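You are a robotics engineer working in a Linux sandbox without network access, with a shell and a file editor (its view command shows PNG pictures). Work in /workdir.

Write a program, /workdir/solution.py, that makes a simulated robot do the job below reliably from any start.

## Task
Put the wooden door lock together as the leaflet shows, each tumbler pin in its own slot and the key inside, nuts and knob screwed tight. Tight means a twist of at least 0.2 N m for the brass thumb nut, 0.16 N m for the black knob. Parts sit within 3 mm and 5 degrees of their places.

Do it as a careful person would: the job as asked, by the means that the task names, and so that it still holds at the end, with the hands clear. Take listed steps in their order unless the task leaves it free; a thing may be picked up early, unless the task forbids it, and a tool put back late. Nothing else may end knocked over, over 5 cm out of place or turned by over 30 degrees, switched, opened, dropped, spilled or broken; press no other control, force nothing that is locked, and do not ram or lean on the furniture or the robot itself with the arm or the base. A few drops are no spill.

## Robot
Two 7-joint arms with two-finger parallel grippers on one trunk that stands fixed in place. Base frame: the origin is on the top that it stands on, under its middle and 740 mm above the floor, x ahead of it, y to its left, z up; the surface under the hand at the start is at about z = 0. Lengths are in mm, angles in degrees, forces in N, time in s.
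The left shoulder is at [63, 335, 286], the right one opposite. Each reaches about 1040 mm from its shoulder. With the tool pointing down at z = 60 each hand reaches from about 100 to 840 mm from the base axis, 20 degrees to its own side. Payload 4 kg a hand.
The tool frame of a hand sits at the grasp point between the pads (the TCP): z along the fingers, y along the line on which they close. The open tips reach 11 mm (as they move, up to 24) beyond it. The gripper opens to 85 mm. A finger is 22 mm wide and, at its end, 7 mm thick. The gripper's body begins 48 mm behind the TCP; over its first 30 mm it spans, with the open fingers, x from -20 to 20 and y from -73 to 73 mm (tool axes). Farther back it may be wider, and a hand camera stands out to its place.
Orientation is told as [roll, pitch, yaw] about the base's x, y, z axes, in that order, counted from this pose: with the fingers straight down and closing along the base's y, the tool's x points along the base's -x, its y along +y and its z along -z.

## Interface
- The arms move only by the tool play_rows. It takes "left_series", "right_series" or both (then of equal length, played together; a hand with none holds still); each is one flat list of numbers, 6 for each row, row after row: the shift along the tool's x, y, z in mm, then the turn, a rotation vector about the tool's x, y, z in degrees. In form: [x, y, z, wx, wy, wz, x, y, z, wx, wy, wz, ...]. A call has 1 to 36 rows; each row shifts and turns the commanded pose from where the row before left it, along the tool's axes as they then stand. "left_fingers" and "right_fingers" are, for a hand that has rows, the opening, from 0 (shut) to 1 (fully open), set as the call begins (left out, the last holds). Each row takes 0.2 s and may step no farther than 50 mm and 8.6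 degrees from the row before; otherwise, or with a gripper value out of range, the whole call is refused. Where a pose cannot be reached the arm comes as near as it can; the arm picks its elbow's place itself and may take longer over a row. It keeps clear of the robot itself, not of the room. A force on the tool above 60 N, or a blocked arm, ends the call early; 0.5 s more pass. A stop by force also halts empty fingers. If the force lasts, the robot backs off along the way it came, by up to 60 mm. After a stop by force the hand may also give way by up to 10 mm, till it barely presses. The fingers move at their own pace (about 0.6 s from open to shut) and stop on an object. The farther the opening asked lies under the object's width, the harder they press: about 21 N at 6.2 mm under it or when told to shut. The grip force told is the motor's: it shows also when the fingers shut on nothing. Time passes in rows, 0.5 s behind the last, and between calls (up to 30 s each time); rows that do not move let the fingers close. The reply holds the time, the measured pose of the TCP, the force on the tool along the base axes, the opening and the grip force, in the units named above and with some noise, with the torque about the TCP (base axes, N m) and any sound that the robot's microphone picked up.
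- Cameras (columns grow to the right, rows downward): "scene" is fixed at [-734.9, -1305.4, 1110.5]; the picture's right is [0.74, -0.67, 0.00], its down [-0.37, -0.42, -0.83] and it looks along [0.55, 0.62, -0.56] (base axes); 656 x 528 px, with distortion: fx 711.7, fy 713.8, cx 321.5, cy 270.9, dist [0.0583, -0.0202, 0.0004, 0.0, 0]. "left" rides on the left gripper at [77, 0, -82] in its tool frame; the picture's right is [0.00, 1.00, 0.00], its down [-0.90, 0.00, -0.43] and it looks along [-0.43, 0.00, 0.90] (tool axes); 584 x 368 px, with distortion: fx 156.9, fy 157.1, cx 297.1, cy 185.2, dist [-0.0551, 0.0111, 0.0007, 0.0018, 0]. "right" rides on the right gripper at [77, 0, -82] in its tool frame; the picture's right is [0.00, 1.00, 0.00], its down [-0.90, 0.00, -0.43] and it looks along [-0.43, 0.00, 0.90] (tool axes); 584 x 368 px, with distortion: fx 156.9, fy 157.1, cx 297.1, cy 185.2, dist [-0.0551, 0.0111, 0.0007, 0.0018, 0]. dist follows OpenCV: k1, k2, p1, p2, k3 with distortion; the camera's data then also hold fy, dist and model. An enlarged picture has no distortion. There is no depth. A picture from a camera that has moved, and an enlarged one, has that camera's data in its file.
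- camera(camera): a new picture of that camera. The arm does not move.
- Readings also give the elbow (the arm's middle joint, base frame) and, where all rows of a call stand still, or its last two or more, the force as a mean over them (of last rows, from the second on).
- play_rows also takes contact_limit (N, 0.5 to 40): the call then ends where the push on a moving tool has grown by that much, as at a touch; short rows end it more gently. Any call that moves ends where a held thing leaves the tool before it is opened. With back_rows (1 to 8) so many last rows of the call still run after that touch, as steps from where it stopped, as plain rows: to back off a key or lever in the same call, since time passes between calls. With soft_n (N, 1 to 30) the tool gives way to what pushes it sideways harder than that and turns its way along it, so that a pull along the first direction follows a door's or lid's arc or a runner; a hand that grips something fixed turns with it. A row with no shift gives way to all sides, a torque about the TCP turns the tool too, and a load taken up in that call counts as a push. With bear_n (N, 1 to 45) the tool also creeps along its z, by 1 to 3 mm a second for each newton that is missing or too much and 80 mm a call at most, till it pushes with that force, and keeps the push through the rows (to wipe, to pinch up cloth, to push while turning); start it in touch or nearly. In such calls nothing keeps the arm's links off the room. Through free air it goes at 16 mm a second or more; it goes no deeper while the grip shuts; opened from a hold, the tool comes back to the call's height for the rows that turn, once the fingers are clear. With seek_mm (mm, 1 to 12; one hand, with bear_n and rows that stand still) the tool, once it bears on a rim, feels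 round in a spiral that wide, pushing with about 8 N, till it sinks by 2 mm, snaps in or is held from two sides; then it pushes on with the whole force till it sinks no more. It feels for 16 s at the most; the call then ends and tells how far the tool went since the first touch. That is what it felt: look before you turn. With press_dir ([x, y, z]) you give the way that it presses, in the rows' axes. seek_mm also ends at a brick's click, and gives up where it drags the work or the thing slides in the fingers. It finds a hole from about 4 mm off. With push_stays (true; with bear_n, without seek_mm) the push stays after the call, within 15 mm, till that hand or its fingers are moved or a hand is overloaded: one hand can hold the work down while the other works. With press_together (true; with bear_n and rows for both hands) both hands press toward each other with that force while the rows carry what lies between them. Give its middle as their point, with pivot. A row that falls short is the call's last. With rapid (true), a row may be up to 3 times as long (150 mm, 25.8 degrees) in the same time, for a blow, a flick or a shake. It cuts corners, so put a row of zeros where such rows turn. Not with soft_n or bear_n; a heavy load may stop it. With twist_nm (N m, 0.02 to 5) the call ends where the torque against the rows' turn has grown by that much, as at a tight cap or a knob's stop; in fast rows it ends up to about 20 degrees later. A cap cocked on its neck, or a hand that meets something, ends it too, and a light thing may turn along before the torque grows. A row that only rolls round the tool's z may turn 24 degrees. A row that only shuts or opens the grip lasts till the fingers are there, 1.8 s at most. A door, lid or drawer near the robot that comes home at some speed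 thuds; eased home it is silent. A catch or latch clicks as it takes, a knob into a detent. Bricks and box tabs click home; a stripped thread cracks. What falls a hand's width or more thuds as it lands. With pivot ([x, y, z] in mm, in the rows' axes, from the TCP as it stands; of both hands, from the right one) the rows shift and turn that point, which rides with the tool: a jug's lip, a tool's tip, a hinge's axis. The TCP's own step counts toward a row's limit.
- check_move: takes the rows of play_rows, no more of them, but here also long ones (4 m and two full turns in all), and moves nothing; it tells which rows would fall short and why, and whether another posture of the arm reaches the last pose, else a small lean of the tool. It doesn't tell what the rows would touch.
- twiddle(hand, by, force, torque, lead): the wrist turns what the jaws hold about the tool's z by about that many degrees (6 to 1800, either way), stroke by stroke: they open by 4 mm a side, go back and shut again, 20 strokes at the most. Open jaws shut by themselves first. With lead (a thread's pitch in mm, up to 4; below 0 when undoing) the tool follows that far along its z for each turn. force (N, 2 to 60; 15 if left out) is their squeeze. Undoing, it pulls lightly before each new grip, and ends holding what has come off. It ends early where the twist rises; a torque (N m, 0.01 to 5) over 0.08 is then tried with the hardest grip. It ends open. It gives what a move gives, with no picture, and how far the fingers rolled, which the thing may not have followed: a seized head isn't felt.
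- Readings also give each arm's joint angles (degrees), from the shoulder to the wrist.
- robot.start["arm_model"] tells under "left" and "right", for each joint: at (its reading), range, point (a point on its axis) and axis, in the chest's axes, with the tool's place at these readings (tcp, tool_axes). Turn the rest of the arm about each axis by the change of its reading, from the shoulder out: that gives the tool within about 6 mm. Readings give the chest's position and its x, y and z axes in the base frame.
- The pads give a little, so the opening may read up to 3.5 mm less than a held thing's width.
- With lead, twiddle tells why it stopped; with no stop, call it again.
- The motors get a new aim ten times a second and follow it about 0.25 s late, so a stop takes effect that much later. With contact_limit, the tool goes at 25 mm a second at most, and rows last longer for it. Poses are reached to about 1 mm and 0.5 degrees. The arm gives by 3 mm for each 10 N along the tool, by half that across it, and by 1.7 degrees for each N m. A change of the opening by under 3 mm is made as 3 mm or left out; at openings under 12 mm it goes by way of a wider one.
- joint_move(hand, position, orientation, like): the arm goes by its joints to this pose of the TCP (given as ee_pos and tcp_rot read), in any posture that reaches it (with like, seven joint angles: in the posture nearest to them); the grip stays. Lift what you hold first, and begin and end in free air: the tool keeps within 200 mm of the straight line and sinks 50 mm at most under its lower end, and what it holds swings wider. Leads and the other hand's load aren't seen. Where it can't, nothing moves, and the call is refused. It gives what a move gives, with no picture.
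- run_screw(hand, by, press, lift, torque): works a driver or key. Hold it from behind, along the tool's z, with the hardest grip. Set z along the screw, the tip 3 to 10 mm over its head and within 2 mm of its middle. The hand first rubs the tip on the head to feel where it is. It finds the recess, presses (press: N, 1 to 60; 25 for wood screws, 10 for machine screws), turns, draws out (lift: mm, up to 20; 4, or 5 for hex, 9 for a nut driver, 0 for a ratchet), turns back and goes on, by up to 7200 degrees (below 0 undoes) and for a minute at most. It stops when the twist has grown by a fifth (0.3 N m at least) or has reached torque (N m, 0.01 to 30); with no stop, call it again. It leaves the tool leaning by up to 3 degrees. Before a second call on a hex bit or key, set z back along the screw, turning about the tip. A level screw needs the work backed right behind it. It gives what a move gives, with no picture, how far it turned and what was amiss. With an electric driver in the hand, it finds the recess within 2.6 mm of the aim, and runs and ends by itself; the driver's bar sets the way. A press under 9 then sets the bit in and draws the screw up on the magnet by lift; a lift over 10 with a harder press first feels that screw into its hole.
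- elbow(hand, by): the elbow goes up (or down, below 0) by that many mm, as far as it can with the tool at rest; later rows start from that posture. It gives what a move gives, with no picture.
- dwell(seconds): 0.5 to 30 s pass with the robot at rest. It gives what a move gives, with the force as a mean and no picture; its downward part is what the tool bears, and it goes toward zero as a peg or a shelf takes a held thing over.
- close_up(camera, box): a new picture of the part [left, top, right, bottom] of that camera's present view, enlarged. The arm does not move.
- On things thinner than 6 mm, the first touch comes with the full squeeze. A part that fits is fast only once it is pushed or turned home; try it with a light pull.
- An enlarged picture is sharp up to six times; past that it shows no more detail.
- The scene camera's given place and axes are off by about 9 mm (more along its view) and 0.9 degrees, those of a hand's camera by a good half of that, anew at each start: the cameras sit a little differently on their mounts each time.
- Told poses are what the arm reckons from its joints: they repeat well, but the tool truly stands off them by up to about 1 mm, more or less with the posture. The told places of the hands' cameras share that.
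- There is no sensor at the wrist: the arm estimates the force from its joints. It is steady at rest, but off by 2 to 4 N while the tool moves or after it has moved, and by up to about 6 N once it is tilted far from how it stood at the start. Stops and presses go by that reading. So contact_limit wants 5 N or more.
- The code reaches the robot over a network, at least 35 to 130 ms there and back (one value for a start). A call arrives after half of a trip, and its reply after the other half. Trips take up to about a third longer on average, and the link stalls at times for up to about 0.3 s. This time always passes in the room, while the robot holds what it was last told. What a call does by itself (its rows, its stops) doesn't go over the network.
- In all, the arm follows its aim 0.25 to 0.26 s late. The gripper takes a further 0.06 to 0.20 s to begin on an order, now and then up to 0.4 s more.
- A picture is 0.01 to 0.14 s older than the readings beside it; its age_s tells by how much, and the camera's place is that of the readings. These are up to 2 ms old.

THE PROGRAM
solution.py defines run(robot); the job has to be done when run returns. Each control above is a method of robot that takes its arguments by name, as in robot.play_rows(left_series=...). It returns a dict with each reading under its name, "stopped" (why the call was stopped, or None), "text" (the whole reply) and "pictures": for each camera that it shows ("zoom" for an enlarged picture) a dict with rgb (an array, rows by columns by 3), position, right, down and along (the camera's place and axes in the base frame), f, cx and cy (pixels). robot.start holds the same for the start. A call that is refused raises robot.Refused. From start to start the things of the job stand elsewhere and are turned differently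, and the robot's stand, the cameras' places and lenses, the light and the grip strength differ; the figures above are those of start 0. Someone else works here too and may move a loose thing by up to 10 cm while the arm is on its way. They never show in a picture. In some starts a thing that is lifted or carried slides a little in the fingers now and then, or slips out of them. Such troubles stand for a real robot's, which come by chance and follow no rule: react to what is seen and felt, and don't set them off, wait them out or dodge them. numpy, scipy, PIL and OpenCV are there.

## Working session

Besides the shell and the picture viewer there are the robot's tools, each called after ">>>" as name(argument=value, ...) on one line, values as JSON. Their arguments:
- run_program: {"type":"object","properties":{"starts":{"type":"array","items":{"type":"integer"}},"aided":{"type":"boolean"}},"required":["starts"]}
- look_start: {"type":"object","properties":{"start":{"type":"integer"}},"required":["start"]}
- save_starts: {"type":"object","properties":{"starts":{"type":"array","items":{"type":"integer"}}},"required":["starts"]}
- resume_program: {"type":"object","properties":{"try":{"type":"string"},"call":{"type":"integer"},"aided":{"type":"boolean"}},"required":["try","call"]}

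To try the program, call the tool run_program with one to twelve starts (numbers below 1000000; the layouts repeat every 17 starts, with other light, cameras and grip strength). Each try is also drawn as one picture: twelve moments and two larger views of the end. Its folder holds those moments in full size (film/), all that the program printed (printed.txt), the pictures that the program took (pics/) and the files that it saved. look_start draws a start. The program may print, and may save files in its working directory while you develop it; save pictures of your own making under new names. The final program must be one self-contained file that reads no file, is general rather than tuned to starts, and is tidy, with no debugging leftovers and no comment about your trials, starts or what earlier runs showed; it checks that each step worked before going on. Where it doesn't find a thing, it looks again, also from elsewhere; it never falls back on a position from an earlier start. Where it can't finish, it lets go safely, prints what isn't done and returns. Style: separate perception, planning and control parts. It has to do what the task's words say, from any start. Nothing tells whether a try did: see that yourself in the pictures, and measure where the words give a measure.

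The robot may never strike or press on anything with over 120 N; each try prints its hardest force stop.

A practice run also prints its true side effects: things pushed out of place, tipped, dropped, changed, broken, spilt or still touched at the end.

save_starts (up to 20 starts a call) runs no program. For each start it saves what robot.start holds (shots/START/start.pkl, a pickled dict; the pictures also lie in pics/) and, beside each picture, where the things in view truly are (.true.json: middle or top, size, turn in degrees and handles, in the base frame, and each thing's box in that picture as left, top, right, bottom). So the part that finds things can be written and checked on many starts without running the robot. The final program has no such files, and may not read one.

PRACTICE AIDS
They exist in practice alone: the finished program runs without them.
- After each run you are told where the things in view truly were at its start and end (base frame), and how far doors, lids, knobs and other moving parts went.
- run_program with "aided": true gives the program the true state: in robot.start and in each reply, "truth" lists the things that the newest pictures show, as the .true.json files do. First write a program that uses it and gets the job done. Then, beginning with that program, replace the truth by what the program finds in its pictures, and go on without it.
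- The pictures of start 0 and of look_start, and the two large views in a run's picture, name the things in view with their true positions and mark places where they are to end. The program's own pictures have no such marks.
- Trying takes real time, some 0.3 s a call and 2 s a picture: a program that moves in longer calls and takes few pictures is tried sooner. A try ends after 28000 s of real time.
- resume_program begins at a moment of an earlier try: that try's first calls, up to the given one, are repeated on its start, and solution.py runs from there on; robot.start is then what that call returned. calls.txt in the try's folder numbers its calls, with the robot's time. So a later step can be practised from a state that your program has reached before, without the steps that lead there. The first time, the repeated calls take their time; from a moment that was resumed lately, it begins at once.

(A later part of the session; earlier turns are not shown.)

```bash
cd /workdir; grep -vE "felt|stroke|kept|play " runs/034_start73/log.txt | awk '$1>900' | cut -c1-220 | head -230
```

```text
  918.6 #586 GAUGE 0.063 nut 4.77 true yaw -24.0 z 73.0 peak 0.109
  944.5 #608 GAUGE 0.046 nut 4.39 true yaw -160.0 z 72.0 peak 0.105
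  970.3 #630 GAUGE -0.001 nut 3.97 true yaw 50.0 z 72.0 peak 0.040
  998.2 #652 GAUGE 0.045 nut 3.52 true yaw -113.0 z 71.0 peak 0.075
 1025.4 #674 GAUGE 0.054 nut 3.07 true yaw 81.0 z 71.0 peak 0.126
 1027.8 #676   home_in [-1.15 -0.67 -0.20 | -0.31 0.10 0.04]
 1052.4 #697 GAUGE 0.055 nut 2.68 true yaw -56.0 z 71.0 peak 0.078
 1079.0 #719 GAUGE 0.045 nut 2.27 true yaw 160.0 z 70.0 peak 0.142
 1121.3 #746 GAUGE 0.051 nut 1.32 true yaw -169.0 z 69.0 peak 0.079
 1147.8 #768 GAUGE 0.039 nut 0.95 true yaw 59.0 z 69.0 peak 0.078
 1176.2 #790 GAUGE 0.229 nut 0.38 true yaw -85.0 z 69.0 peak 0.463
 1192.3 #807 GAUGE 0.209 nut 0.38 true yaw -87.0 z 69.0 peak 0.464
 1207.8 #824 GAUGE 0.234 nut 0.38 true yaw -88.0 z 69.0 peak 0.427
 1213.0 #829 CHECK nut [0.59 0.12 0.48 | -0.01 0.02 -0.00] 0.96
 1213.0 #829 PLAN nut left  tilt 25.0 (25, 0, np.float64(35.5), [108, 96]) 31.16 45.5
 1224.7 #834 resting nut [-0.55 -0.26 -0.06 | -0.01 0.03 0.06] 1.0
 1229.2 #837 resting nut [0.26 -0.26 -0.09 | -0.01 0.01 -0.01] 0.97
 1231.8 #838 gripped 24.4 30.8
 1233.4 #840 held nut [-0.39 0.42 -0.03 | -0.01 -0.02 -0.01] 1.0 24.4
 1236.7 #842 held nut [-0.04 0.03 0.03 | -0.01 -0.02 -0.01] 1.0 24.4
 1236.7 #843 lockfit [-0.17 -0.05 0.15 | 0.01 -0.00 0.02] 0.96
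 1236.7 #843 off [-0.25 -0.15 31.31 | -0.06 -0.32 -0.03]
 1238.3 #845 held nut [-0.06 -0.16 0.04 | 0.00 -0.01 0.00] 1.0 24.4
 1238.3 #846 lockfit [-0.30 0.08 -0.53 | 0.05 0.02 0.02] 0.97
 1238.3 #846 off [-0.33 -0.14 15.88 | -0.03 0.21 -0.03]
 1241.4 #848 down True [0.13 0.25 7.48 | -0.03 0.21 -0.03] [-1.3, -0.1, 3.2]
 1241.4 #849 held nut [-0.00 -0.09 0.03 | 0.00 0.01 0.00] 1.0 24.4
 1241.4 #849 seated [0.12 0.15 7.45 | -0.04 0.21 -0.03]
 1279.9 #862   home_in [-0.50 -1.21 -0.73 | 0.22 0.10 -0.04]
 1310.0 #873   home_in [0.01 -1.30 -1.29 | -0.25 0.00 -0.12]
 1354.2 #889   home_in [0.26 -1.12 -1.73 | 0.38 -0.40 -0.39]
 1384.2 #900   home_in [0.31 -1.27 -0.42 | -0.08 0.20 -0.04]
 1442.2 #941   home_in [-0.91 -0.27 -0.97 | 0.22 0.10 -0.46]
 1456.4 #957 GAUGE 0.205 nut 1.3 true yaw -74.0 z 69.0 peak 0.381
 1472.0 #974 GAUGE 0.223 nut 1.3 true yaw -75.0 z 68.0 peak 0.296
 1474.3 #976   home_in [0.65 -1.15 -0.24 | -0.07 -0.20 -0.07]
 1488.9 #992 GAUGE 0.219 nut 1.3 true yaw -77.0 z 68.0 peak 0.291
 1493.6 #997 CHECK nut [0.10 -0.31 0.85 | -0.00 0.00 -0.00] 0.94
 1539.2 #1013   way 4
 1551.3 #1020 lead nut [-149.83 6.00 -0.01 | -0.00 0.01 -0.00] 0.37 -> [-148.58 4.11 -0.04 | -0.01 0.01 0.01] 0.42 0.42
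 1551.3 #1021 lead nut [-167.46 50.38 12.76 | -127.13 0.33 127.13] 0.36 -> [-166.97 52.02 12.71 | 123.30 8.24 -123.33] 0.55 0.49
 1551.3 #1022 lead nut [-122.03 -22.76 12.76 | -12.90 89.33 12.90] 0.36 -> [-125.08 -9.39 76.64 | -29.73 92.51 -5.06] 0.58 0.5
 1551.3 #1023 lead nut [-153.47 42.75 12.75 | -20.15 88.34 20.15] 0.32 -> [-153.20 43.28 12.73 | -20.69 88.27 20.68] 0.55 0.38
 1551.3 #1023   way 5
 1605.0 #1029 resting nut [0.01 1.52 -2.22 | 10.02 0.03 0.00] 0.31
 1605.0 #1031 lead nut [-165.88 38.03 12.73 | -33.51 85.41 33.51] 0.44 -> [-167.27 35.53 12.73 | -33.70 85.34 33.70] 0.45 0.43
 1605.0 #1032 lead nut [-197.72 102.45 12.76 | -5.76 89.86 5.76] 0.43 -> [-198.15 103.89 12.78 | 1.71 89.97 -1.71] 0.5 0.45
 1605.0 #1033 lead nut [-171.54 64.64 12.74 | 120.93 12.73 -120.95] 0.41 -> [-171.14 64.12 12.70 | 121.58 11.51 -121.63] 0.44 0.44
 1605.0 #1034 lead nut [-170.11 37.61 0.03 | 0.00 0.01 -0.00] 0.38 -> [-172.89 36.55 -0.01 | 0.01 0.02 -0.01] 0.38 0.38
 1605.0 #1034   way 4
 1625.7 #1038   way 3
 1644.2 #1042 resting nut [-0.01 -1.92 -0.12 | -0.00 -0.01 -0.00] 0.49
 1644.2 #1044 lead nut [-211.03 14.76 12.78 | 119.54 15.25 -119.53] 0.59 -> [-210.92 15.83 12.81 | 121.22 12.20 -121.24] 0.65 0.65
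 1644.2 #1045 lead nut [-228.62 10.96 12.74 | -7.55 89.80 7.54] 0.54 -> [-229.26 12.33 12.70 | -1.39 90.02 1.39] 0.64 0.64
 1644.2 #1046 lead nut [-211.31 22.59 12.77 | 1.47 90.01 -1.47] 0.46 -> [-211.33 22.77 12.78 | 1.91 90.01 -1.91] 0.58 0.47
 1644.2 #1047 lead nut [-202.81 50.45 -0.01 | 0.00 0.00 -0.01] 0.45 -> [-203.63 50.63 0.06 | 0.01 -0.00 -0.01] 0.47 0.39
 1644.2 #1048 perch nut [-220.29 -13.65 97.82 | 100.54 52.78 114.29] 0.67 -> [-220.39 -12.90 94.87 | 100.64 52.68 114.14] 0.66 1.0
 1644.2 #1049 perch nut [-223.21 23.72 75.88 | -80.36 46.83 -135.33] 0.46 -> [-223.27 23.86 75.75 | -80.84 47.99 -135.55] 0.46 0.96
 1644.2 #1050 perch nut [-222.04 -9.80 80.93 | -32.44 75.62 -9.49] 0.45 -> [-222.16 -10.14 81.93 | -31.68 74.98 -10.06] 0.35 1.0
 1644.2 #1050 HUNT nut [-213.61 -11.17 95.10 | 100.64 52.68 114.14] 0.66 [{'centre': [502.0, 54.0, 69.0], 'yaw': -98.0, 'tilt': 0, 'foot_top_z': [62.0, 76.0]}]
 1644.2 #1050 PLAN nut right relay tilt 1.82 (0, 90, np.float64(24.0), None) 6.01 34.0
 1644.2 #1050   way 3
 1678.9 #1053   way 4
 1694.3 #1059 resting nut [0.01 1.97 0.73 | 0.22 -0.09 -0.01] 0.59
 1694.3 #1064 lead nut [-245.76 23.04 12.76 | 124.07 6.77 -124.06] 0.44 -> [-246.05 24.55 12.73 | 121.53 11.62 -121.55] 0.55 0.48
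 1694.3 #1065 lead nut [-228.63 95.00 14.02 | -0.01 -179.99 -0.00] 0.33 -> [-228.30 94.73 14.03 | 0.00 180.00 -0.01] 0.42 0.35
 1694.3 #1066 lead nut [-147.44 70.70 12.77 | 124.87 5.10 -124.90] 0.33 -> [-147.53 71.97 12.81 | 122.75 9.27 -122.82] 0.41 0.33
 1694.3 #1067 lead nut [-213.62 -38.44 13.99 | -0.01 -179.99 0.00] 0.32 -> [-214.24 -39.04 13.99 | 0.01 -179.98 0.01] 0.3 0.3
 1703.5 #1070 resting nut [0.01 -2.07 0.41 | -3.34 -0.00 0.11] 0.51
 1705.2 #1071 gripped 0.0 25.1
 1705.2 #1071 SETBACK the fingers didn't close on the nut [-214.40 -9.00 111.20 | 109.56 141.25 2.47] 0.0
 1710.5 #1076 resting nut [-0.02 -3.96 -0.69 | -0.41 0.02 0.01] 0.38
 1710.5 #1081 lead nut [-216.43 -99.87 12.75 | -3.51 89.94 3.51] 0.47 -> [-216.39 -100.06 12.73 | -3.59 89.91 3.59] 0.46 0.46
 1710.5 #1082 lead nut [-206.35 75.53 12.78 | -126.74 1.24 126.70] 0.43 -> [-206.99 76.03 12.79 | 126.15 2.54 -126.08] 0.36 0.32
 1710.5 #1083 lead nut [-200.00 52.54 -0.02 | 0.00 -0.00 0.00] 0.37 -> [-200.08 52.74 -0.03 | -0.00 -0.00 0.00] 0.39 0.35
 1710.5 #1084 lead nut [-224.60 74.63 12.75 | -4.36 89.91 4.36] 0.36 -> [-224.79 74.87 12.73 | -3.98 89.89 3.98] 0.42 0.38
 1719.6 #1086 resting nut [-0.01 2.22 0.12 | 3.22 -0.01 -0.11] 0.36
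 1719.6 #1091 lead nut [-209.23 65.92 14.02 | -0.00 -180.00 0.00] 0.38 -> [-210.58 67.17 14.02 | -0.01 -179.99 0.02] 0.41 0.35
 1719.6 #1092 lead nut [-389.18 69.01 14.01 | -0.01 -180.00 0.00] 0.37 -> [-388.62 68.03 14.02 | -0.02 180.00 0.02] 0.47 0.42
 1719.6 #1093 lead nut [-282.33 -22.67 0.00 | -0.00 0.00 0.00] 0.35 -> [-282.41 -22.96 -0.04 | -0.00 -0.00 0.00] 0.36 0.31
 1719.6 #1094 lead nut [-159.91 18.41 12.74 | -6.37 89.83 6.37] 0.35 -> [-161.17 19.52 12.75 | 1.69 89.99 -1.69] 0.5 0.42
 1734.7 #1096 resting nut [-0.04 1.14 -0.62 | 1.71 0.01 -0.06] 0.36
 1734.7 #1101 lead nut [-298.20 34.80 12.75 | -11.36 89.47 11.36] 0.59 -> [-300.16 33.83 12.77 | -4.01 89.93 4.01] 0.54 0.54
 1734.7 #1102 lead nut [-310.29 66.49 12.74 | 119.64 15.08 -119.62] 0.59 -> [-310.24 66.45 12.72 | 119.53 15.23 -119.56] 0.63 0.56
 1734.7 #1103 lead nut [-273.91 96.62 12.74 | 124.07 6.80 -124.03] 0.4 -> [-274.76 97.04 12.76 | 122.08 10.72 -121.98] 0.47 0.42
 1734.7 #1104 lead nut [-153.11 -20.15 13.98 | -0.01 -179.99 -0.00] 0.33 -> [-152.91 -20.28 14.00 | 0.01 -180.00 0.01] 0.34 0.3
 1734.7 #1105 perch nut [-211.15 68.26 12.11 | 0.19 178.38 -7.99] 0.39 -> [-211.23 68.27 12.00 | -1.78 176.69 -8.19] 0.34 0.92
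 1734.7 #1106 perch nut [-386.59 68.08 16.41 | -0.58 -179.86 4.50] 0.37 -> [-387.34 68.70 15.97 | -0.43 178.53 -3.96] 0.39 0.88
 1734.7 #1107 perch nut [-207.42 15.77 10.30 | -0.57 -83.83 27.52] 0.37 -> [-207.24 16.02 9.88 | -1.70 -90.36 25.43] 0.44 0.89
 1754.4 #1109 resting nut [0.29 1.01 0.59 | 5.08 -1.59 0.06] 0.41
 1754.4 #1111 lead nut [-238.51 20.95 12.75 | 119.84 14.71 -119.84] 0.52 -> [-238.64 19.74 12.76 | 117.77 18.27 -117.77] 0.59 0.59
 1754.4 #1112 lead nut [-158.01 15.62 0.00 | 0.00 -0.00 -0.00] 0.45 -> [-157.55 15.55 -0.04 | 0.01 -0.01 0.00] 0.54 0.48
 1754.4 #1113 lead nut [-266.27 57.63 12.75 | -11.29 89.48 11.29] 0.43 -> [-266.34 58.24 12.77 | -8.73 89.70 8.73] 0.54 0.54
 1754.4 #1114 lead nut [-164.40 38.61 -0.01 | -0.01 -0.00 0.00] 0.4 -> [-170.24 41.61 6.29 | 24.09 20.56 -5.02] 0.5 0.45
 1765.2 #1117 resting nut [-0.85 -2.80 0.80 | -7.52 2.34 -0.08] 0.51
 1765.2 #1119 lead nut [-182.00 -30.86 12.75 | -9.71 89.64 9.70] 0.59 -> [-182.51 -28.40 12.75 | -0.90 90.00 0.89] 0.35 0.35
 1765.2 #1120 lead nut [-182.12 -3.53 -0.05 | -0.00 -0.00 0.04] 0.36 -> [-181.64 -2.34 -0.10 | 0.01 -0.01 0.08] 0.41 0.41
 1765.2 #1121 lead nut [-162.76 -19.76 12.76 | -2.02 89.98 2.02] 0.34 -> [-163.98 -19.11 11.02 | -18.30 94.05 -16.67] 0.57 0.44
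 1765.2 #1122 lead nut [-200.20 -8.24 12.77 | -16.04 88.96 16.04] 0.33 -> [-201.96 -7.63 12.75 | -12.55 89.39 12.54] 0.6 0.48
 1765.2 #1122   way 4
 1783.4 #1126   way 3
 1794.5 #1130 resting nut [1.01 4.62 -0.39 | 16.91 14.11 -4.54] 0.55
 1794.5 #1132 lead nut [-178.72 58.48 0.09 | -0.02 0.00 -0.00] 0.55 -> [-178.74 58.15 0.13 | -0.03 0.01 -0.03] 0.58 0.51
 1794.5 #1133 lead nut [-162.81 49.82 12.73 | -11.70 89.42 11.70] 0.55 -> [-162.40 48.31 12.71 | -12.07 89.39 12.08] 0.61 0.61
 1794.5 #1134 lead nut [-173.41 48.59 -0.04 | -0.00 -0.00 -0.00] 0.53 -> [-174.44 47.75 -0.07 | 0.00 0.00 -0.00] 0.52 0.46
 1794.5 #1135 lead nut [-194.08 57.61 0.01 | 0.01 -0.00 0.01] 0.53 -> [-195.49 59.40 -0.01 | 0.01 -0.01 0.00] 0.49 0.43
 1794.5 #1136 perch nut [-243.90 43.16 106.70 | -22.75 -87.18 47.33] 0.57 -> [-244.75 43.17 105.28 | -22.73 -87.18 47.35] 0.15 0.93
 1794.5 #1137 perch nut [-261.07 40.86 94.42 | -11.04 79.44 12.79] 0.54 -> [-261.43 42.02 94.16 | -10.14 79.20 11.83] 0.18 0.95
 1794.5 #1138 perch nut [-206.88 11.63 10.25 | -9.67 -89.21 17.44] 0.41 -> [-206.48 11.10 10.72 | -10.89 -89.68 16.21] 0.34 0.88
 1794.5 #1138 HUNT nut [-214.00 14.19 9.95 | -1.70 -90.36 25.43] 0.42 [{'centre': [502.0, 54.0, 69.0], 'yaw': -98.0, 'tilt': 0, 'foot_top_z': [62.0, 76.0]}]
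 1794.5 #1138   way 3
 1851.3 #1158 lead nut [-171.10 -159.46 12.69 | -77.30 63.70 77.33] 0.53 -> [-170.30 -159.01 12.68 | -80.83 61.01 80.83] 0.5 0.45
 1851.3 #1159 lead nut [-116.08 -130.30 0.01 | -0.00 -0.00 0.00] 0.52 -> [-114.32 -129.59 -0.05 | 0.00 -0.01 0.03] 0.37 0.34
 1851.3 #1160 lead nut [-87.26 -146.33 0.05 | 0.00 -0.00 0.00] 0.48 -> [-86.99 -146.69 0.04 | 0.01 -0.01 0.01] 0.44 0.4
 1851.3 #1161 lead nut [-127.81 -176.35 -0.01 | 0.00 0.00 -0.00] 0.42 -> [-127.55 -177.71 -0.05 | -0.00 0.01 -0.02] 0.44 0.44
 1865.7 #1163   way 3
 1876.5 #1168 lead nut [-163.62 -207.74 12.75 | 127.27 0.04 -127.25] 0.49 -> [-162.55 -207.28 12.73 | 124.48 5.93 -124.48] 0.52 0.52
 1876.5 #1169 lead nut [-181.82 -208.59 12.74 | -3.50 89.95 3.50] 0.48 -> [-180.73 -210.02 12.74 | -2.20 89.98 2.20] 0.49 0.49
 1876.5 #1170 lead nut [-146.16 -170.81 0.02 | -0.00 -0.01 -0.00] 0.37 -> [-147.62 -170.93 0.05 | -0.00 -0.02 0.00] 0.44 0.4
 1876.5 #1171 lead nut [-100.88 -126.51 -0.04 | 0.00 0.00 0.01] 0.33 -> [-100.80 -126.55 -0.13 | 0.00 0.01 0.01] 0.43 0.39
 1886.7 #1174 lead nut [-83.18 -205.90 12.75 | 4.54 89.92 -4.54] 0.54 -> [-84.23 -205.73 12.73 | 0.11 89.94 -0.10] 0.54 0.5
 1886.7 #1175 lead nut [-69.96 -208.03 12.75 | -127.23 0.13 127.21] 0.4 -> [-70.20 -208.01 12.73 | -127.17 0.35 127.08] 0.47 0.47
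 1886.7 #1176 lead nut [-80.17 -205.84 12.74 | 121.88 11.00 -121.87] 0.37 -> [-78.28 -205.40 12.74 | 121.77 11.20 -121.77] 0.5 0.5
 1886.7 #1177 lead nut [-84.70 -234.22 0.03 | 0.00 -0.00 0.00] 0.36 -> [-82.34 -233.75 -0.03 | 0.00 -0.01 -0.01] 0.36 0.36
 1886.7 #1178 perch nut [-164.63 -163.37 71.00 | 97.07 -14.67 -103.22] 0.45 -> [-164.70 -162.91 71.24 | 97.34 -13.93 -102.35] 0.49 0.91
 1886.7 #1179 perch nut [-165.72 -161.90 76.78 | 37.36 -69.49 -19.62] 0.43 -> [-165.87 -161.55 76.61 | 37.26 -69.87 -19.91] 0.47 0.92
 1886.7 #1180 perch nut [-165.16 -161.58 81.34 | -18.51 -82.69 38.59] 0.42 -> [-165.09 -161.21 81.63 | -17.31 -85.38 39.89] 0.45 0.92
 1896.1 #1182 resting nut [1.38 2.03 0.29 | -1.05 0.71 0.18] 0.49
 1896.1 #1184 lead nut [-136.14 -183.85 12.76 | 120.24 13.98 -120.25] 0.58 -> [-133.05 -184.89 12.73 | 119.24 15.71 -119.29] 0.61 0.61
 1896.1 #1185 lead nut [-148.47 -142.59 12.75 | 119.42 15.35 -119.52] 0.54 -> [-148.63 -142.44 12.83 | 119.39 15.36 -119.53] 0.61 0.61
 1896.1 #1186 lead nut [-158.16 -212.98 12.73 | 0.18 90.01 -0.18] 0.52 -> [-157.83 -214.65 12.75 | 2.76 89.98 -2.76] 0.45 0.45
 1896.1 #1187 lead nut [-147.51 -189.35 -0.04 | 0.00 -0.00 -0.00] 0.47 -> [-144.89 -188.52 -0.09 | -0.00 0.01 0.01] 0.34 0.34
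 1906.5 #1189 resting nut [0.81 1.35 -0.55 | -1.76 1.16 0.30] 0.4
 1906.5 #1191 lead nut [-216.84 -158.49 12.75 | 118.65 16.87 -118.56] 0.63 -> [-216.39 -158.80 12.75 | 119.40 15.60 -119.29] 0.58 0.58
 1906.5 #1192 lead nut [-212.01 -187.79 12.79 | 120.79 12.94 -120.85] 0.52 -> [-212.41 -187.25 12.81 | 119.40 15.67 -119.22] 0.61 0.61
 1906.5 #1193 lead nut [-236.63 -163.88 12.74 | -11.56 89.48 11.56] 0.45 -> [-237.88 -166.30 12.67 | -11.18 89.52 11.17] 0.58 0.58
 1906.5 #1194 lead nut [-231.07 -192.71 12.76 | -12.30 89.38 12.31] 0.45 -> [-231.00 -192.21 12.83 | -11.95 89.45 11.95] 0.58 0.58
 1906.5 #1194   way 3
 1920.8 #1197   way 3
 1927.8 #1199   REFUSED [ 81.6  23.  -48.9  68.9  16.6  79.   20.1] [100.92  55.15 -30.05  56.89  22.33  88.27  23.64] joint_move was refused: it found no way there; nothing moved
 1927.8 #1199   REFUSED [ 81.6  23.  -48.9  68.9  16.6  79.   20.1] [100.92  55.15 -30.05  56.89  22.33  88.27  23.64] joint_move was refused: it found no way there; nothing moved
 1929.5 #1200   REFUSED [ 91.4  34.5 -38.7  62.8  18.8  88.1  22.3] [100.92  55.15 -30.05  56.89  22.33  88.27  23.64] joint_move was refused: it found no way there; nothing moved
 1929.5 #1200   REFUSED [ 91.4  34.5 -38.7  62.8  18.8  88.1  22.3] [100.92  55.15 -30.05  56.89  22.33  88.27  23.64] joint_move was refused: it found no way there; nothing moved
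 1930.9 #1201   REFUSED [ 96.3  40.3 -34.   59.8  20.5  92.7  23.2] [100.92  55.15 -30.05  56.89  22.33  88.27  23.64] joint_move was refused: it found no way there; nothing moved
 1930.9 #1202 perch nut [-212.52 -187.30 14.17 | 121.33 14.56 -118.79] 0.46 -> [-214.68 -188.23 7.95 | 117.40 14.88 -121.46] 0.21 0.98
 1930.9 #1203 perch nut [-154.80 -169.45 85.71 | -43.96 80.98 -21.00] 0.41 -> [-154.79 -169.60 85.09 | -43.86 81.00 -21.11] 0.39 1.0
 1930.9 #1204 perch nut [-231.05 -191.60 14.35 | -10.76 88.42 10.96] 0.4 -> [-230.02 -191.69 14.11 | -11.28 81.07 13.18] 0.5 0.98
 1930.9 #1204 HUNT nut [-223.36 -189.79 15.13 | -11.28 81.07 13.18] 0.5 [{'centre': [502.0, 54.0, 69.0], 'yaw': -98.0, 'tilt': 0, 'foot_top_z': [62.0, 76.0]}]
 1940.0 #1207 lead nut [-120.55 -66.68 14.04 | -0.00 -180.00 0.00] 0.49 -> [-122.12 -68.12 14.05 | 0.02 179.98 0.00] 0.51 0.44
 1940.0 #1208 lead nut [-137.70 -0.54 -0.00 | -0.00 0.01 -0.00] 0.48 -> [-138.13 -1.07 -0.00 | 0.00 0.00 -0.01] 0.41 0.37
 1940.0 #1209 lead nut [-122.55 -67.91 -0.00 | 0.00 0.00 0.00] 0.47 -> [-122.70 -68.06 -0.05 | 0.02 -0.00 -0.01] 0.56 0.49
 1940.0 #1210 lead nut [-77.61 -97.81 12.73 | 123.60 7.66 -123.62] 0.46 -> [-78.48 -96.56 12.76 | 120.13 14.14 -120.18] 0.49 0.44
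 1947.2 #1213 lead nut [-70.05 -129.96 12.75 | -126.00 2.76 126.01] 0.64 -> [-69.95 -130.35 12.72 | -127.08 0.48 127.05] 0.58 0.58
 1947.2 #1214 lead nut [-112.63 -26.43 12.74 | -17.15 88.82 17.15] 0.58 -> [-112.71 -26.77 12.77 | -17.73 88.80 17.71] 0.68 0.56
 1947.2 #1215 lead nut [-108.26 -40.65 12.74 | -11.11 89.50 11.11] 0.53 -> [-108.16 -41.09 12.78 | -10.86 89.58 10.85] 0.57 0.52
 1947.2 #1216 lead nut [-131.77 -68.20 -0.02 | 0.01 -0.00 -0.00] 0.52 -> [-131.85 -67.79 -0.08 | 0.01 -0.01 -0.01] 0.49 0.44
 1951.0 #1219 lead nut [-70.15 -132.31 12.75 | -126.41 1.92 126.39] 0.64 -> [-70.04 -130.48 12.74 | -127.31 0.07 127.19] 0.6 0.6
 1951.0 #1220 lead nut [-82.01 -57.74 13.95 | 0.00 180.00 -0.01] 0.6 -> [-82.43 -58.06 13.92 | -0.02 179.99 0.00] 0.53 0.48
 1951.0 #1221 lead nut [-108.00 -50.16 12.78 | -8.14 89.71 8.14] 0.54 -> [-111.55 -50.18 12.77 | -5.54 89.84 5.54] 0.46 0.46
 1951.0 #1222 lead nut [-108.04 -40.76 12.75 | -12.59 89.37 12.59] 0.53 -> [-108.21 -41.32 12.76 | -11.00 89.59 10.98] 0.57 0.52
 1951.0 #1223 perch nut [-112.88 -25.76 10.43 | -17.24 91.51 16.48] 0.54 -> [-113.04 -25.82 6.52 | -19.31 89.67 19.02] 0.0 0.92
 1951.0 #1224 perch nut [-108.19 -40.77 14.65 | -10.13 93.65 9.49] 0.54 -> [-108.20 -41.17 15.37 | -10.20 93.42 9.60] 0.52 0.82
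 1951.0 #1225 perch nut [-138.07 0.40 -2.99 | 0.45 1.40 -0.12] 0.52 -> [-138.25 0.98 -3.47 | 2.10 2.18 -0.19] 0.36 1.0
 1962.8 #1227 resting nut [-0.07 0.69 1.43 | 9.17 -0.02 0.61] 0.36
 1962.8 #1229 lead nut [-149.04 -73.40 12.74 | 120.08 14.16 -120.21] 0.65 -> [-148.95 -72.85 12.70 | 118.85 16.20 -119.10] 0.63 0.63
 1962.8 #1230 lead nut [-124.37 -14.53 0.03 | -0.00 -0.00 -0.00] 0.46 -> [-124.06 -15.07 0.08 | 0.00 -0.00 0.00] 0.56 0.5
 1962.8 #1231 lead nut [-151.82 0.93 13.96 | 0.01 -180.00 0.01] 0.43 -> [-151.04 1.09 13.91 | -0.00 -180.00 -0.01] 0.46 0.4
 1962.8 #1232 lead nut [-164.31 -28.03 12.80 | -6.10 89.88 6.09] 0.43 -> [-166.49 -24.04 12.82 | 5.78 89.93 -5.77] 0.52 0.49
 1962.8 #1232 HUNT nut [-155.70 -74.72 12.71 | 118.85 16.20 -119.10] 0.63 [{'centre': [502.0, 54.0, 69.0], 'yaw': -98.0, 'tilt': 0, 'foot_top_z': [62.0, 76.0]}]
 1962.8 #1232 PLAN nut right relay tilt 30.0 (60, 0, np.float64(35.5), None) 24.35 45.5
 2001.5 #1234   way 5
 2001.5 #1234   REFUSED [-19.8  -5.    0.   95.    0.1  90.1   4.7] [ 14.25 -35.58  -0.07  68.01   2.2   95.53 -32.56] joint_move was refused: it found no way there; nothing moved
 2001.5 #1234   way 5
 2023.3 #1241 resting nut [-0.04 -1.67 -0.70 | -9.55 -0.02 0.00] 0.5
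 2023.3 #1246 lead nut [-159.29 -47.60 -0.12 | -0.01 0.03 0.02] 0.44 -> [-159.27 -48.58 -0.19 | -0.01 0.03 0.03] 0.57 0.49
 2023.3 #1247 lead nut [-179.82 -98.33 13.97 | 0.01 -180.00 0.01] 0.43 -> [-179.98 -98.34 13.93 | 0.00 -179.99 0.05] 0.46 0.37
 2023.3 #1248 lead nut [-154.89 -46.27 14.10 | -0.03 -180.00 -0.01] 0.43 -> [-155.12 -43.72 18.43 | 0.29 -144.49 40.57] 0.72 0.62
 2023.3 #1249 lead nut [-197.35 -51.45 12.76 | 103.28 38.89 -103.27] 0.4 -> [-196.44 -52.75 12.84 | 106.00 35.49 -106.01] 0.46 0.4
 2023.3 #1249 SETBACK the nut isn't where it was [-171.30 -79.00 93.70 | -20.27 148.91 5.41] 45.1
 2036.7 #1255 resting nut [-0.00 -0.78 1.70 | 0.92 0.04 0.00] 0.61
 2036.7 #1260 lead nut [-172.28 24.22 12.75 | -124.53 5.83 124.53] 0.36 -> [-172.15 23.66 12.75 | -122.50 9.81 122.51] 0.39 0.35
 2036.7 #1261 lead nut [-168.51 -122.78 13.99 | -0.00 -180.00 -0.00] 0.36 -> [-168.08 -123.53 13.98 | 0.01 179.99 0.01] 0.3 0.3
 2036.7 #1262 lead nut [-96.45 -4.90 12.76 | 123.38 8.15 -123.36] 0.35 -> [-96.42 -3.45 12.76 | 119.81 14.79 -119.79] 0.41 0.38
 2036.7 #1263 lead nut [-172.32 -121.43 0.00 | -0.00 0.01 -0.00] 0.34 -> [-168.92 -121.12 -0.00 | -0.00 0.01 -0.01] 0.35 0.35
 2053.9 #1266 resting nut [-0.01 2.06 -1.91 | -9.72 -0.01 0.00] 0.4
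 2053.9 #1271 lead nut [-95.08 -75.67 12.77 | -19.42 88.46 19.42] 0.42 -> [-95.72 -75.28 12.78 | -18.18 88.63 18.19] 0.55 0.28
 2053.9 #1272 lead nut [-80.75 -60.22 -0.07 | -0.00 -0.01 0.02] 0.38 -> [-80.77 -60.74 -0.18 | 0.00 -0.02 0.05] 0.46 0.39
 2053.9 #1273 lead nut [-81.13 -2.94 12.74 | 68.42 69.83 -68.42] 0.37 -> [-80.93 -3.44 12.71 | 69.47 69.16 -69.47] 0.45 0.36
 2053.9 #1274 lead nut [-127.85 -82.96 12.75 | 59.86 74.81 -59.86] 0.36 -> [-128.35 -82.87 12.75 | 56.78 76.42 -56.76] 0.49 0.41
 2053.9 #1274   way 3
 2076.7 #1280 resting nut [-0.00 1.14 1.66 | 3.86 0.00 0.00] 0.34
 2076.7 #1285 lead nut [-117.78 -88.09 14.00 | -0.01 179.99 -0.00] 0.49 -> [-117.49 -88.04 13.99 | 0.02 179.99 -0.03] 0.48 0.43
 2076.7 #1286 lead nut [-110.92 -106.02 14.00 | -0.00 -180.00 -0.01] 0.42 -> [-111.02 -105.73 14.01 | 0.01 -180.00 0.00] 0.35 0.31
 2076.7 #1287 lead nut [-209.27 -49.49 12.73 | -126.83 0.97 126.84] 0.39 -> [-211.01 -46.24 12.73 | 120.67 13.33 -120.57] 0.57 0.5
 2076.7 #1288 lead nut [-119.03 -98.43 0.01 | 0.00 -0.00 -0.00] 0.38 -> [-118.66 -98.68 0.03 | 0.01 0.00 -0.00] 0.39 0.35
 2076.7 #1289 perch nut [-115.07 72.82 57.23 | 101.24 5.31 142.13] 0.39 -> [-114.35 75.31 55.17 | 101.16 5.23 142.12] 0.36 0.11
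 2076.7 #1290 perch nut [-168.54 -121.90 1.21 | -5.90 -2.07 0.02] 0.38 -> [-168.69 -121.95 1.60 | -6.39 -1.13 -0.86] 0.35 0.96
 2076.7 #1291 perch nut [-100.90 60.58 81.23 | -53.82 -110.57 30.57] 0.37 -> [-101.78 58.61 83.16 | -53.84 -110.63 30.55] 0.39 0.64
 2094.4 #1293 resting nut [-1.03 -1.14 -0.11 | 0.09 -0.51 4.50] 0.29
 2094.4 #1295 lead nut [-216.80 -83.73 12.81 | -11.48 89.41 11.49] 0.72 -> [-216.25 -85.47 12.87 | -11.68 89.34 11.70] 0.7 0.7
 2094.4 #1296 lead nut [-191.44 -105.48 12.76 | 119.65 15.12 -119.57] 0.61 -> [-191.33 -105.29 12.76 | 119.41 15.64 -119.23] 0.62 0.62
 2094.4 #1297 lead nut [-115.43 -92.11 -0.00 | -0.00 -0.00 -0.00] 0.52 -> [-115.35 -90.79 0.00 | -0.00 -0.00 -0.00] 0.41 0.37
 2094.4 #1298 lead nut [-183.54 -178.74 12.74 | -123.79 7.34 123.77] 0.42 -> [-183.51 -180.95 12.73 | -122.93 9.03 122.90] 0.39 0.36
 2094.4 #1298 HUNT nut [-209.49 -83.67 12.88 | -11.68 89.34 11.70] 0.7 [{'centre': [502.0, 54.0, 69.0], 'yaw': -98.0, 'tilt': 0, 'foot_top_z': [62.0, 76.0]}]
 2094.4 #1298 PLAN nut right relay tilt 0.0 (0, 90, np.float64(24.0), None) 5.77 34.0
 2132.5 #1300   way 4
 2156.5 #1306 resting nut [-0.01 2.66 -1.61 | 0.58 0.00 0.00] 0.35
 2156.5 #1311 lead nut [-200.94 -95.89 12.74 | 119.80 14.79 -119.79] 0.71 -> [-200.72 -95.65 12.82 | 119.23 15.79 -119.22] 0.65 0.65
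 2156.5 #1312 lead nut [-219.13 -100.67 12.73 | -11.96 89.41 11.97] 0.68 -> [-218.86 -100.83 12.71 | -12.74 89.31 12.75] 0.57 0.57
 2156.5 #1313 lead nut [-214.23 -36.78 12.74 | 120.51 13.51 -120.51] 0.61 -> [-216.06 -37.68 12.77 | 122.53 9.77 -122.53] 0.46 0.46
 2156.5 #1314 lead nut [-232.73 -41.01 12.74 | -10.11 89.59 10.11] 0.55 -> [-232.67 -41.06 12.81 | -10.87 89.53 10.87] 0.62 0.62
 2156.5 #1314 PLAN nut right relay tilt 30.0 (60, 0, np.float64(35.5), None) 22.56 45.5
 2169.9 #1317 resting nut [0.05 -1.24 -0.88 | 0.17 -0.01 0.00] 0.52
 2169.9 #1322 lead nut [-304.42 -59.76 12.80 | 67.40 70.47 -67.40] 0.44 -> [-304.25 -59.92 12.74 | 66.10 71.27 -66.09] 0.61 0.46
 2169.9 #1323 lead nut [-210.49 -112.13 14.02 | -0.00 -180.00 -0.00] 0.42 -> [-210.24 -111.26 13.88 | -0.01 -179.99 -0.00] 0.44 0.33
 2169.9 #1324 lead nut [-202.44 -120.80 13.94 | 0.00 180.00 0.01] 0.37 -> [-202.46 -120.73 13.76 | 0.04 -179.97 -0.03] 0.56 0.41
 2169.9 #1325 lead nut [-182.70 -76.97 -0.02 | -0.01 -0.00 -0.00] 0.37 -> [-183.48 -76.62 -0.06 | 0.00 0.02 -0.03] 0.48 0.38
 2178.9 #1328 resting nut [0.16 2.39 -1.24 | 14.27 0.00 0.00] 0.44
 2178.9 #1328 SETBACK the nut has been moved [-222.70 -100.00 28.90 | -19.52 149.00 5.33] 45.1
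 2186.9 #1334 resting nut [-0.00 -0.28 1.34 | 1.14 -0.02 -0.00] 0.28
 2186.9 #1339 lead nut [-258.14 -53.25 12.78 | 119.13 15.96 -119.12] 0.53 -> [-257.78 -54.54 12.77 | 119.43 15.31 -119.55] 0.67 0.58
 2186.9 #1340 lead nut [-277.07 42.69 12.72 | 54.46 77.52 -54.48] 0.45 -> [-277.15 42.69 12.68 | 53.97 77.76 -53.99] 0.45 0.41
 2186.9 #1341 lead nut [-290.81 31.11 13.97 | 0.01 -180.00 0.01] 0.41 -> [-289.97 31.64 13.93 | -0.03 -179.98 0.02] 0.5 0.42
 2186.9 #1342 lead nut [-133.71 -64.40 0.01 | -0.01 0.00 -0.00] 0.37 -> [-133.48 -64.34 -0.03 | -0.01 0.01 -0.01] 0.43 0.39
 2197.5 #1344 resting nut [-0.01 -3.15 -1.17 | 3.25 0.01 0.00] 0.59
 2197.5 #1349 lead nut [-81.23 -161.54 12.75 | -126.15 2.47 126.14] 0.42 -> [-81.31 -163.26 12.76 | -125.16 4.63 125.08] 0.49 0.41
 2197.5 #1350 lead nut [-204.19 -40.03 12.72 | 55.64 76.97 -55.64] 0.4 -> [-203.79 -39.72 12.74 | 56.93 76.33 -56.93] 0.39 0.33
 2197.5 #1351 lead nut [-159.88 -100.34 13.99 | 0.00 180.00 -0.00] 0.39 -> [-159.94 -99.79 14.02 | -0.00 179.98 -0.01] 0.4 0.33
 2197.5 #1352 lead nut [-177.83 -118.33 12.75 | -20.65 88.28 20.65] 0.37 -> [-176.81 -118.45 12.77 | -23.47 87.78 23.46] 0.38 0.26
 2213.8 #1354 resting nut [0.00 -1.53 -0.47 | -0.08 0.00 0.00] 0.27
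```

View /workdir/runs/034_start73/film.png

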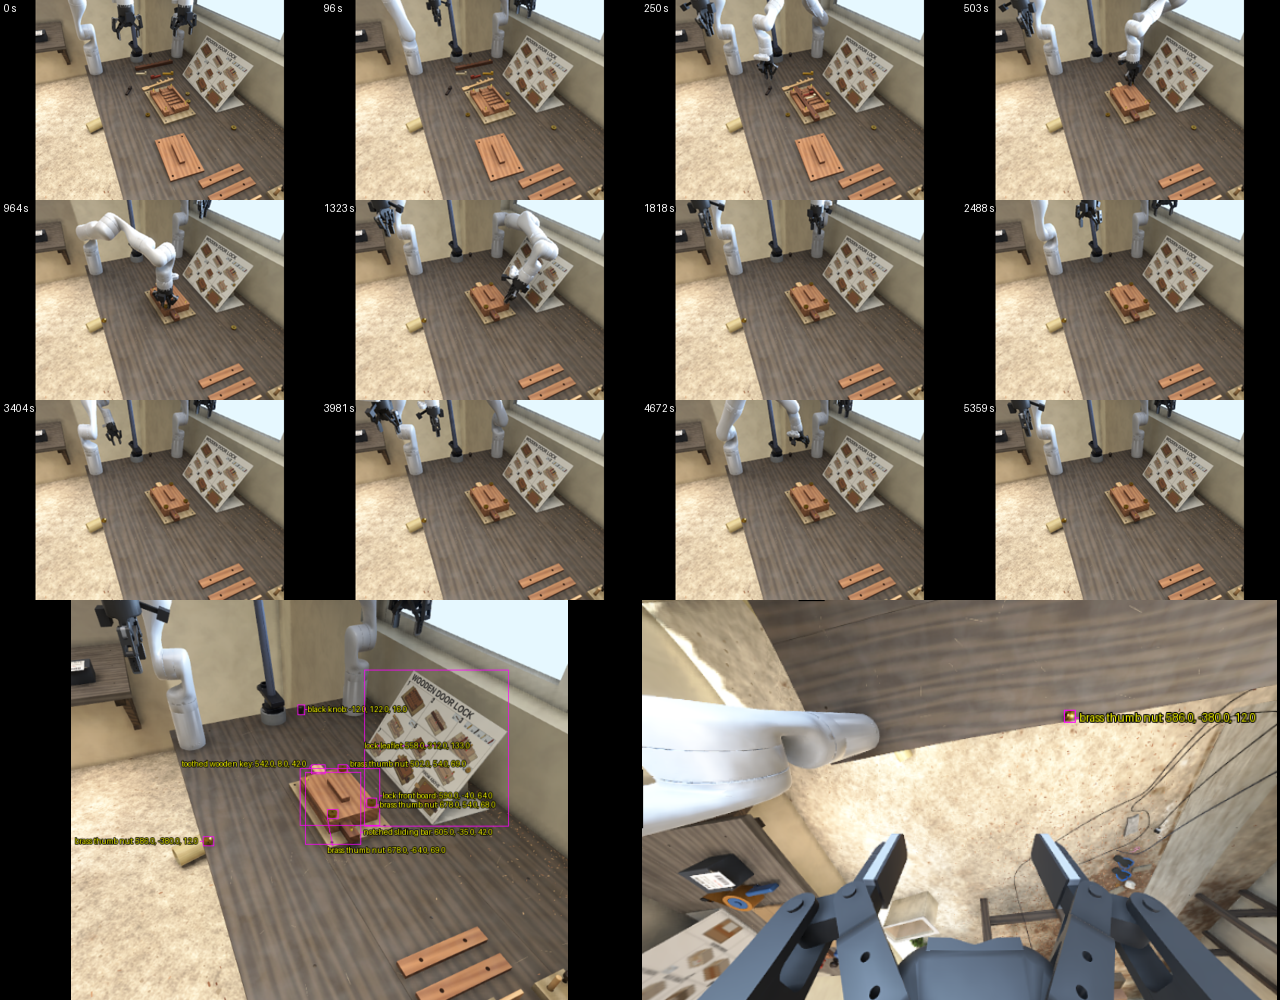

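```bash
cd /workdir; grep -vE "felt|stroke|kept" runs/034_start73/log.txt | awk '$1<900 && $1>380' | cut -c1-220 | head -120
```

```text
  384.6 #229 lead front board [907.36 -126.50 -0.00 | 0.32 0.11 174.58] 0.79 -> [907.46 -126.58 0.23 | 0.42 0.07 174.61] 0.78 0.78
  384.6 #229 HUNT front board [907.53 -126.57 14.73 | 0.42 0.07 174.61] 0.78 [{'centre': [908.0, -127.0, 15.0], 'yaw': -5.0, 'tilt': 0, 'foot_top_z': [0.0, 29.0]}]
  390.7 #231 lockfit [-1.18 -0.09 -0.54 | 0.03 -0.03 0.01] 0.88
  390.7 #232 CHECK bar [0.34 0.67 0.22 | 0.01 0.00 -0.06] 0.74
  390.7 #233 CHECK key [0.46 0.93 0.87 | -0.00 0.01 0.04] 0.79
  390.7 #234 CHECK yellow pin [0.17 -0.03 0.19 | -0.00 0.01 -0.21] 1.0
  390.7 #235 CHECK red pin [-0.61 0.97 0.01 | -0.00 -0.00 0.17] 0.92
  390.7 #236 CHECK cream pin [-0.07 -0.20 0.08 | 0.01 -0.00 0.04] 0.93
  390.7 #237 CHECK black pin [-0.13 0.81 -0.01 | -0.01 -0.00 0.17] 0.96
  390.7 #237 PLAN front board right  tilt 35.0 (35, 0, 36, None) 14.08 46
  396.6 #240 resting front board [0.00 0.10 -0.40 | -0.28 -0.08 0.14] 0.69
  396.6 #242 lead front board [907.71 -126.36 -0.26 | 0.02 -0.13 174.59] 0.6 -> [907.39 -126.62 -0.36 | 0.03 -0.60 174.71] 0.64 0.64
  402.9 #245 resting front board [-0.19 -0.48 -0.50 | 0.28 -0.12 -0.43] 0.65
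  404.7 #246 gripped 25.9 30.8
  406.4 #248 held front board [-0.74 0.10 0.83 | -0.01 -0.02 0.30] 0.69 25.9
  411.3 #251 held front board [0.04 -0.07 -0.15 | -0.09 -0.03 -0.03] 0.67 25.9
  411.3 #252 lockfit [0.00 0.00 0.00 | 0.00 0.00 -0.00] 0.0
  411.3 #252 off [0.18 -0.23 43.44 | 0.41 -0.15 -0.09]
  413.1 #254 held front board [-0.04 -0.01 0.02 | 0.02 0.02 -0.06] 0.6 25.9
  413.1 #255 lockfit [0.00 0.00 0.00 | 0.00 0.00 -0.00] 0.0
  413.1 #255 off [0.92 -0.12 27.32 | 0.02 -0.03 -0.04]
  419.9 #258   play right stopped in row 6 (right hand): the force on the tool changed by as much as was asked; the commanded pose now lies on the row's line, as far along as the tool got [-0.1, -1.4, -1.5] [0.26, -0.16,
  419.9 #258 down True [0.05 -0.57 0.04 | -0.06 0.07 -0.08] [-0.1, -1.4, -1.5]
  419.9 #259 held front board [-0.14 -0.15 -0.10 | -0.12 -0.07 -0.08] 0.63 25.9
  419.9 #259 seated [0.25 -0.65 0.04 | 0.08 -0.00 -0.09]
  425.5 #264 CHECK front board [-0.60 0.46 1.21 | 0.05 -0.04 0.13] 0.64
  425.5 #264 PLAN nut left  tilt 0.0 (0, 0, np.float64(35.5), [120, 120]) 18.05 45.5
  459.7 #269 resting nut [-1.40 1.38 -0.13 | -0.00 0.01 0.04] 0.96
  463.4 #272 resting nut [-0.32 -0.22 -0.04 | 0.00 0.03 0.08] 1.0
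  465.4 #273 gripped 25.6 30.5
  467.0 #275 held nut [-0.12 0.31 -0.01 | 0.00 -0.00 0.00] 1.0 25.6
  468.5 #277 held nut [0.02 0.05 -0.01 | -0.00 -0.02 -0.00] 1.0 25.6
  468.5 #278 lockfit [-0.13 -0.17 -0.21 | -0.05 0.03 0.07] 0.93
  468.5 #278 off [0.51 0.50 31.05 | -0.06 -0.32 0.06]
  470.1 #280 held nut [0.01 -0.02 -0.00 | -0.00 -0.01 -0.00] 1.0 25.6
  470.1 #281 lockfit [1.01 0.78 1.18 | -0.03 0.05 0.02] 0.92
  470.1 #281 off [0.47 1.44 14.10 | -0.15 0.10 0.12]
  473.3 #283   play left stopped in row 6 (left hand): the force on the tool changed by as much as was asked; the commanded pose now lies on the row's line, as far along as the tool got [-2.0, -0.5, 0.4] [-0.06, -0.09, 0
  473.3 #283 down True [0.21 1.86 5.50 | -0.15 0.10 0.12] [-2.0, -0.5, 0.4]
  473.3 #284 held nut [0.01 -0.05 -0.00 | 0.00 -0.01 -0.00] 1.0 25.6
  473.3 #284 seated [0.20 1.82 5.50 | -0.15 0.08 0.12]
  477.1 #285   play left None [0.2, 4.2, -0.6] [0.07, -0.09, 0.01] 25.6
  479.8 #287   home_in [2.32 -0.74 -0.71 | -0.10 -0.40 0.18]
  489.9 #291   play left None [-1.9, -1.0, 0.8] [0.16, -0.06, -0.01] 24.0
  502.6 #296   play left None [-2.0, -0.9, 0.5] [0.07, -0.25, -0.02] 25.6
  504.6 #298   home_in [-0.55 0.02 1.46 | 0.10 0.30 -0.40]
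  514.6 #302   play left None [1.8, -0.8, 0.2] [0.16, -0.13, 0.06] 25.6
  525.8 #307   play left None [1.7, 0.2, 0.6] [0.09, -0.26, -0.02] 24.0
  538.7 #312   play left None [1.2, -1.3, 0.5] [-0.03, -0.12, -0.08] 25.2
  541.0 #314   home_in [0.21 0.92 1.36 | 0.20 -0.00 -0.00]
  551.1 #318   play left None [-3.1, 2.8, 0.1] [0.17, -0.2, -0.03] 25.9
  563.3 #323   play left None [-3.3, 3.0, 0.0] [0.21, -0.18, -0.05] 24.0
  574.9 #328   play left None [-2.2, 3.3, 1.2] [-0.13, -0.09, -0.06] 25.6
  620.9 #375 GAUGE 0.020 nut -0.17 true yaw -10.0 z 69.0 peak 0.039
  628.5 #380   play left stopped in row 5 (left hand): the torque grew by the amount asked; the commanded pose is now the measured one [-2.1, -1.5, 1.3] [0.05, -0.04, -0.13] 25.6
  630.6 #382   home_in [0.75 0.53 -1.08 | 0.10 0.30 -0.40]
  645.5 #398 GAUGE 0.276 nut -0.51 true yaw -95.0 z 69.0 peak 0.449
  661.8 #415 GAUGE 0.208 nut -0.51 true yaw -96.0 z 69.0 peak 0.334
  676.9 #432 GAUGE 0.207 nut -0.51 true yaw -98.0 z 69.0 peak 0.339
  681.7 #437 CHECK nut [0.37 -0.35 -0.64 | 0.00 0.00 0.00] 1.0
  681.7 #437 PLAN nut right  tilt 0.0 (0, 0, np.float64(35.5), [120, 120]) 18.73 45.5
  711.8 #441 resting nut [-0.46 0.29 0.09 | -0.01 0.01 0.00] 0.94
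  715.5 #444 resting nut [-0.18 -0.14 -0.03 | 0.01 0.01 0.01] 0.95
  717.2 #445 gripped 25.6 30.8
  718.8 #447 held nut [0.05 0.22 0.07 | 0.01 0.02 -0.00] 0.98 25.6
  720.7 #448   HEARD heard: thud
  720.7 #448 SETBACK the right arm was stopped: stopped (right hand): the held thing left the tool; the commanded pose is now the measured one [651.50 -112.90 153.60 | 176.43 34.46 -0.25] 0.0
  726.4 #458 lead nut [692.73 -97.83 12.74 | 68.76 69.60 -68.77] 0.36 -> [693.38 -98.19 12.74 | 69.23 69.29 -69.26] 0.31 0.3
  726.4 #459 lead nut [756.26 -97.09 12.75 | -58.40 75.59 58.39] 0.3 -> [752.18 -95.64 12.75 | -46.34 81.08 46.34] 0.31 0.3
  726.4 #460 lead nut [639.39 -97.71 12.76 | 70.64 68.39 -70.65] 0.3 -> [639.33 -98.18 12.77 | 69.59 69.06 -69.61] 0.33 0.3
  726.4 #461 lead nut [764.84 -81.52 14.01 | -0.00 180.00 0.00] 0.3 -> [765.05 -80.44 13.98 | 0.00 180.00 0.01] 0.26 0.24
  738.6 #467 lead nut [500.54 -98.83 12.76 | 69.77 68.95 -69.79] 0.39 -> [502.53 -99.24 12.74 | 69.75 68.94 -69.79] 0.36 0.31
  738.6 #468 lead nut [751.17 -57.19 0.01 | 0.00 -0.00 0.00] 0.35 -> [752.04 -57.27 -0.01 | 0.00 -0.00 0.01] 0.31 0.28
  738.6 #469 lead nut [756.46 -59.90 12.74 | 63.64 72.71 -63.64] 0.35 -> [756.74 -59.97 12.73 | 64.60 72.15 -64.61] 0.31 0.29
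  738.6 #470 lead nut [529.51 -99.72 12.75 | 67.76 70.26 -67.75] 0.32 -> [529.75 -99.43 12.73 | 68.92 69.51 -68.92] 0.42 0.37
  749.6 #476 lead nut [752.20 -77.34 -0.05 | 0.00 0.01 0.01] 0.43 -> [750.63 -79.26 -0.00 | -0.01 0.01 0.04] 0.34 0.33
  749.6 #477 lead nut [750.10 -87.49 12.75 | -63.35 72.89 63.35] 0.35 -> [747.89 -88.57 12.75 | -64.76 72.07 64.76] 0.25 0.23
  749.6 #478 lead nut [750.94 -88.02 0.01 | 0.01 -0.01 -0.00] 0.31 -> [749.56 -87.51 -0.02 | -0.00 0.01 0.01] 0.29 0.29
  749.6 #479 lead nut [761.56 -73.53 14.00 | 0.01 -180.00 0.01] 0.3 -> [762.60 -73.96 13.97 | 0.03 -180.00 0.01] 0.3 0.28
  749.6 #480 perch nut [499.17 -113.78 19.65 | -73.62 62.23 62.14] 0.4 -> [498.93 -113.78 18.87 | -73.59 62.21 62.15] 0.35 0.69
  749.6 #481 perch nut [500.25 -113.77 19.69 | -75.88 -58.04 -57.91] 0.39 -> [500.15 -113.80 19.17 | -75.90 -58.07 -57.88] 0.36 0.66
  749.6 #482 perch nut [494.72 -113.76 19.74 | -81.47 -45.37 -45.49] 0.38 -> [494.14 -113.77 18.32 | -81.49 -45.37 -45.50] 0.36 0.69
  749.6 #482 HUNT nut [494.15 -106.77 18.32 | -81.49 -45.37 -45.50] 0.32 [{'centre': [502.0, 54.0, 69.0], 'yaw': -98.0, 'tilt': 0, 'foot_top_z': [62.0, 76.0]}]
  749.6 #482 PLAN nut right  tilt 12.0 (12, 0, np.float64(35.5), [120, 120]) 23.05 45.5
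  787.7 #486 resting nut [-0.71 -0.18 0.14 | -0.01 -0.01 0.02] 0.96
  791.4 #489 resting nut [0.15 -0.10 0.15 | -0.02 -0.02 0.02] 0.93
  793.3 #490 gripped 25.9 30.8
  795.1 #492 held nut [-0.45 0.25 -0.05 | -0.01 -0.01 -0.01] 1.0 25.9
  799.6 #495 held nut [-0.09 -0.02 0.02 | -0.00 -0.00 -0.00] 1.0 25.6
  799.6 #496 lockfit [-0.50 -0.07 -0.21 | 0.04 -0.08 0.04] 0.9
  799.6 #496 off [-0.44 0.07 31.19 | -0.09 -0.30 -0.08]
  801.2 #498 held nut [0.00 0.00 0.01 | -0.01 -0.00 -0.00] 1.0 25.6
  801.2 #499 lockfit [-0.16 0.17 -0.01 | 0.07 -0.09 0.02] 0.92
  801.2 #499 off [-0.34 -0.03 15.53 | 0.04 0.27 0.02]
  806.0 #502   play right stopped in row 4 (right hand): the force on the tool changed by as much as was asked; the commanded pose now lies on the row's line, as far along as the tool got [-0.6, -0.5, -0.1] [0.18, -0.15,
  806.0 #502 down True [0.38 0.30 6.53 | 0.04 0.17 0.02] [-0.6, -0.5, -0.1]
  806.0 #503 held nut [0.06 0.02 0.03 | -0.01 0.00 -0.00] 1.0 25.6
  806.0 #503 seated [0.31 0.31 6.51 | 0.05 0.17 0.03]
  809.8 #504   play right None [-0.1, 2.0, -0.8] [0.1, -0.18, -0.03] 25.6
  812.1 #506   home_in [0.31 -0.46 -2.72 | 0.22 -0.00 -0.11]
  825.4 #510   play right stopped in row 15 (right hand): the torque grew by the amount asked; the commanded pose is now the measured one [0.5, 1.7, 0.4] [-0.23, -0.07, 0.0] 24.0
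  857.6 #542   home_in [-1.17 -0.57 0.23 | 0.12 -0.30 -0.10]
  872.1 #558 GAUGE 0.068 nut 5.87 true yaw 14.0 z 74.0 peak 0.108
  885.8 #563   play right None [2.5, 5.5, 0.4] [-0.26, -0.3, 0.1] 25.9
  888.8 #565   home_in [0.54 0.33 -1.35 | 0.11 -0.40 -0.06]
```

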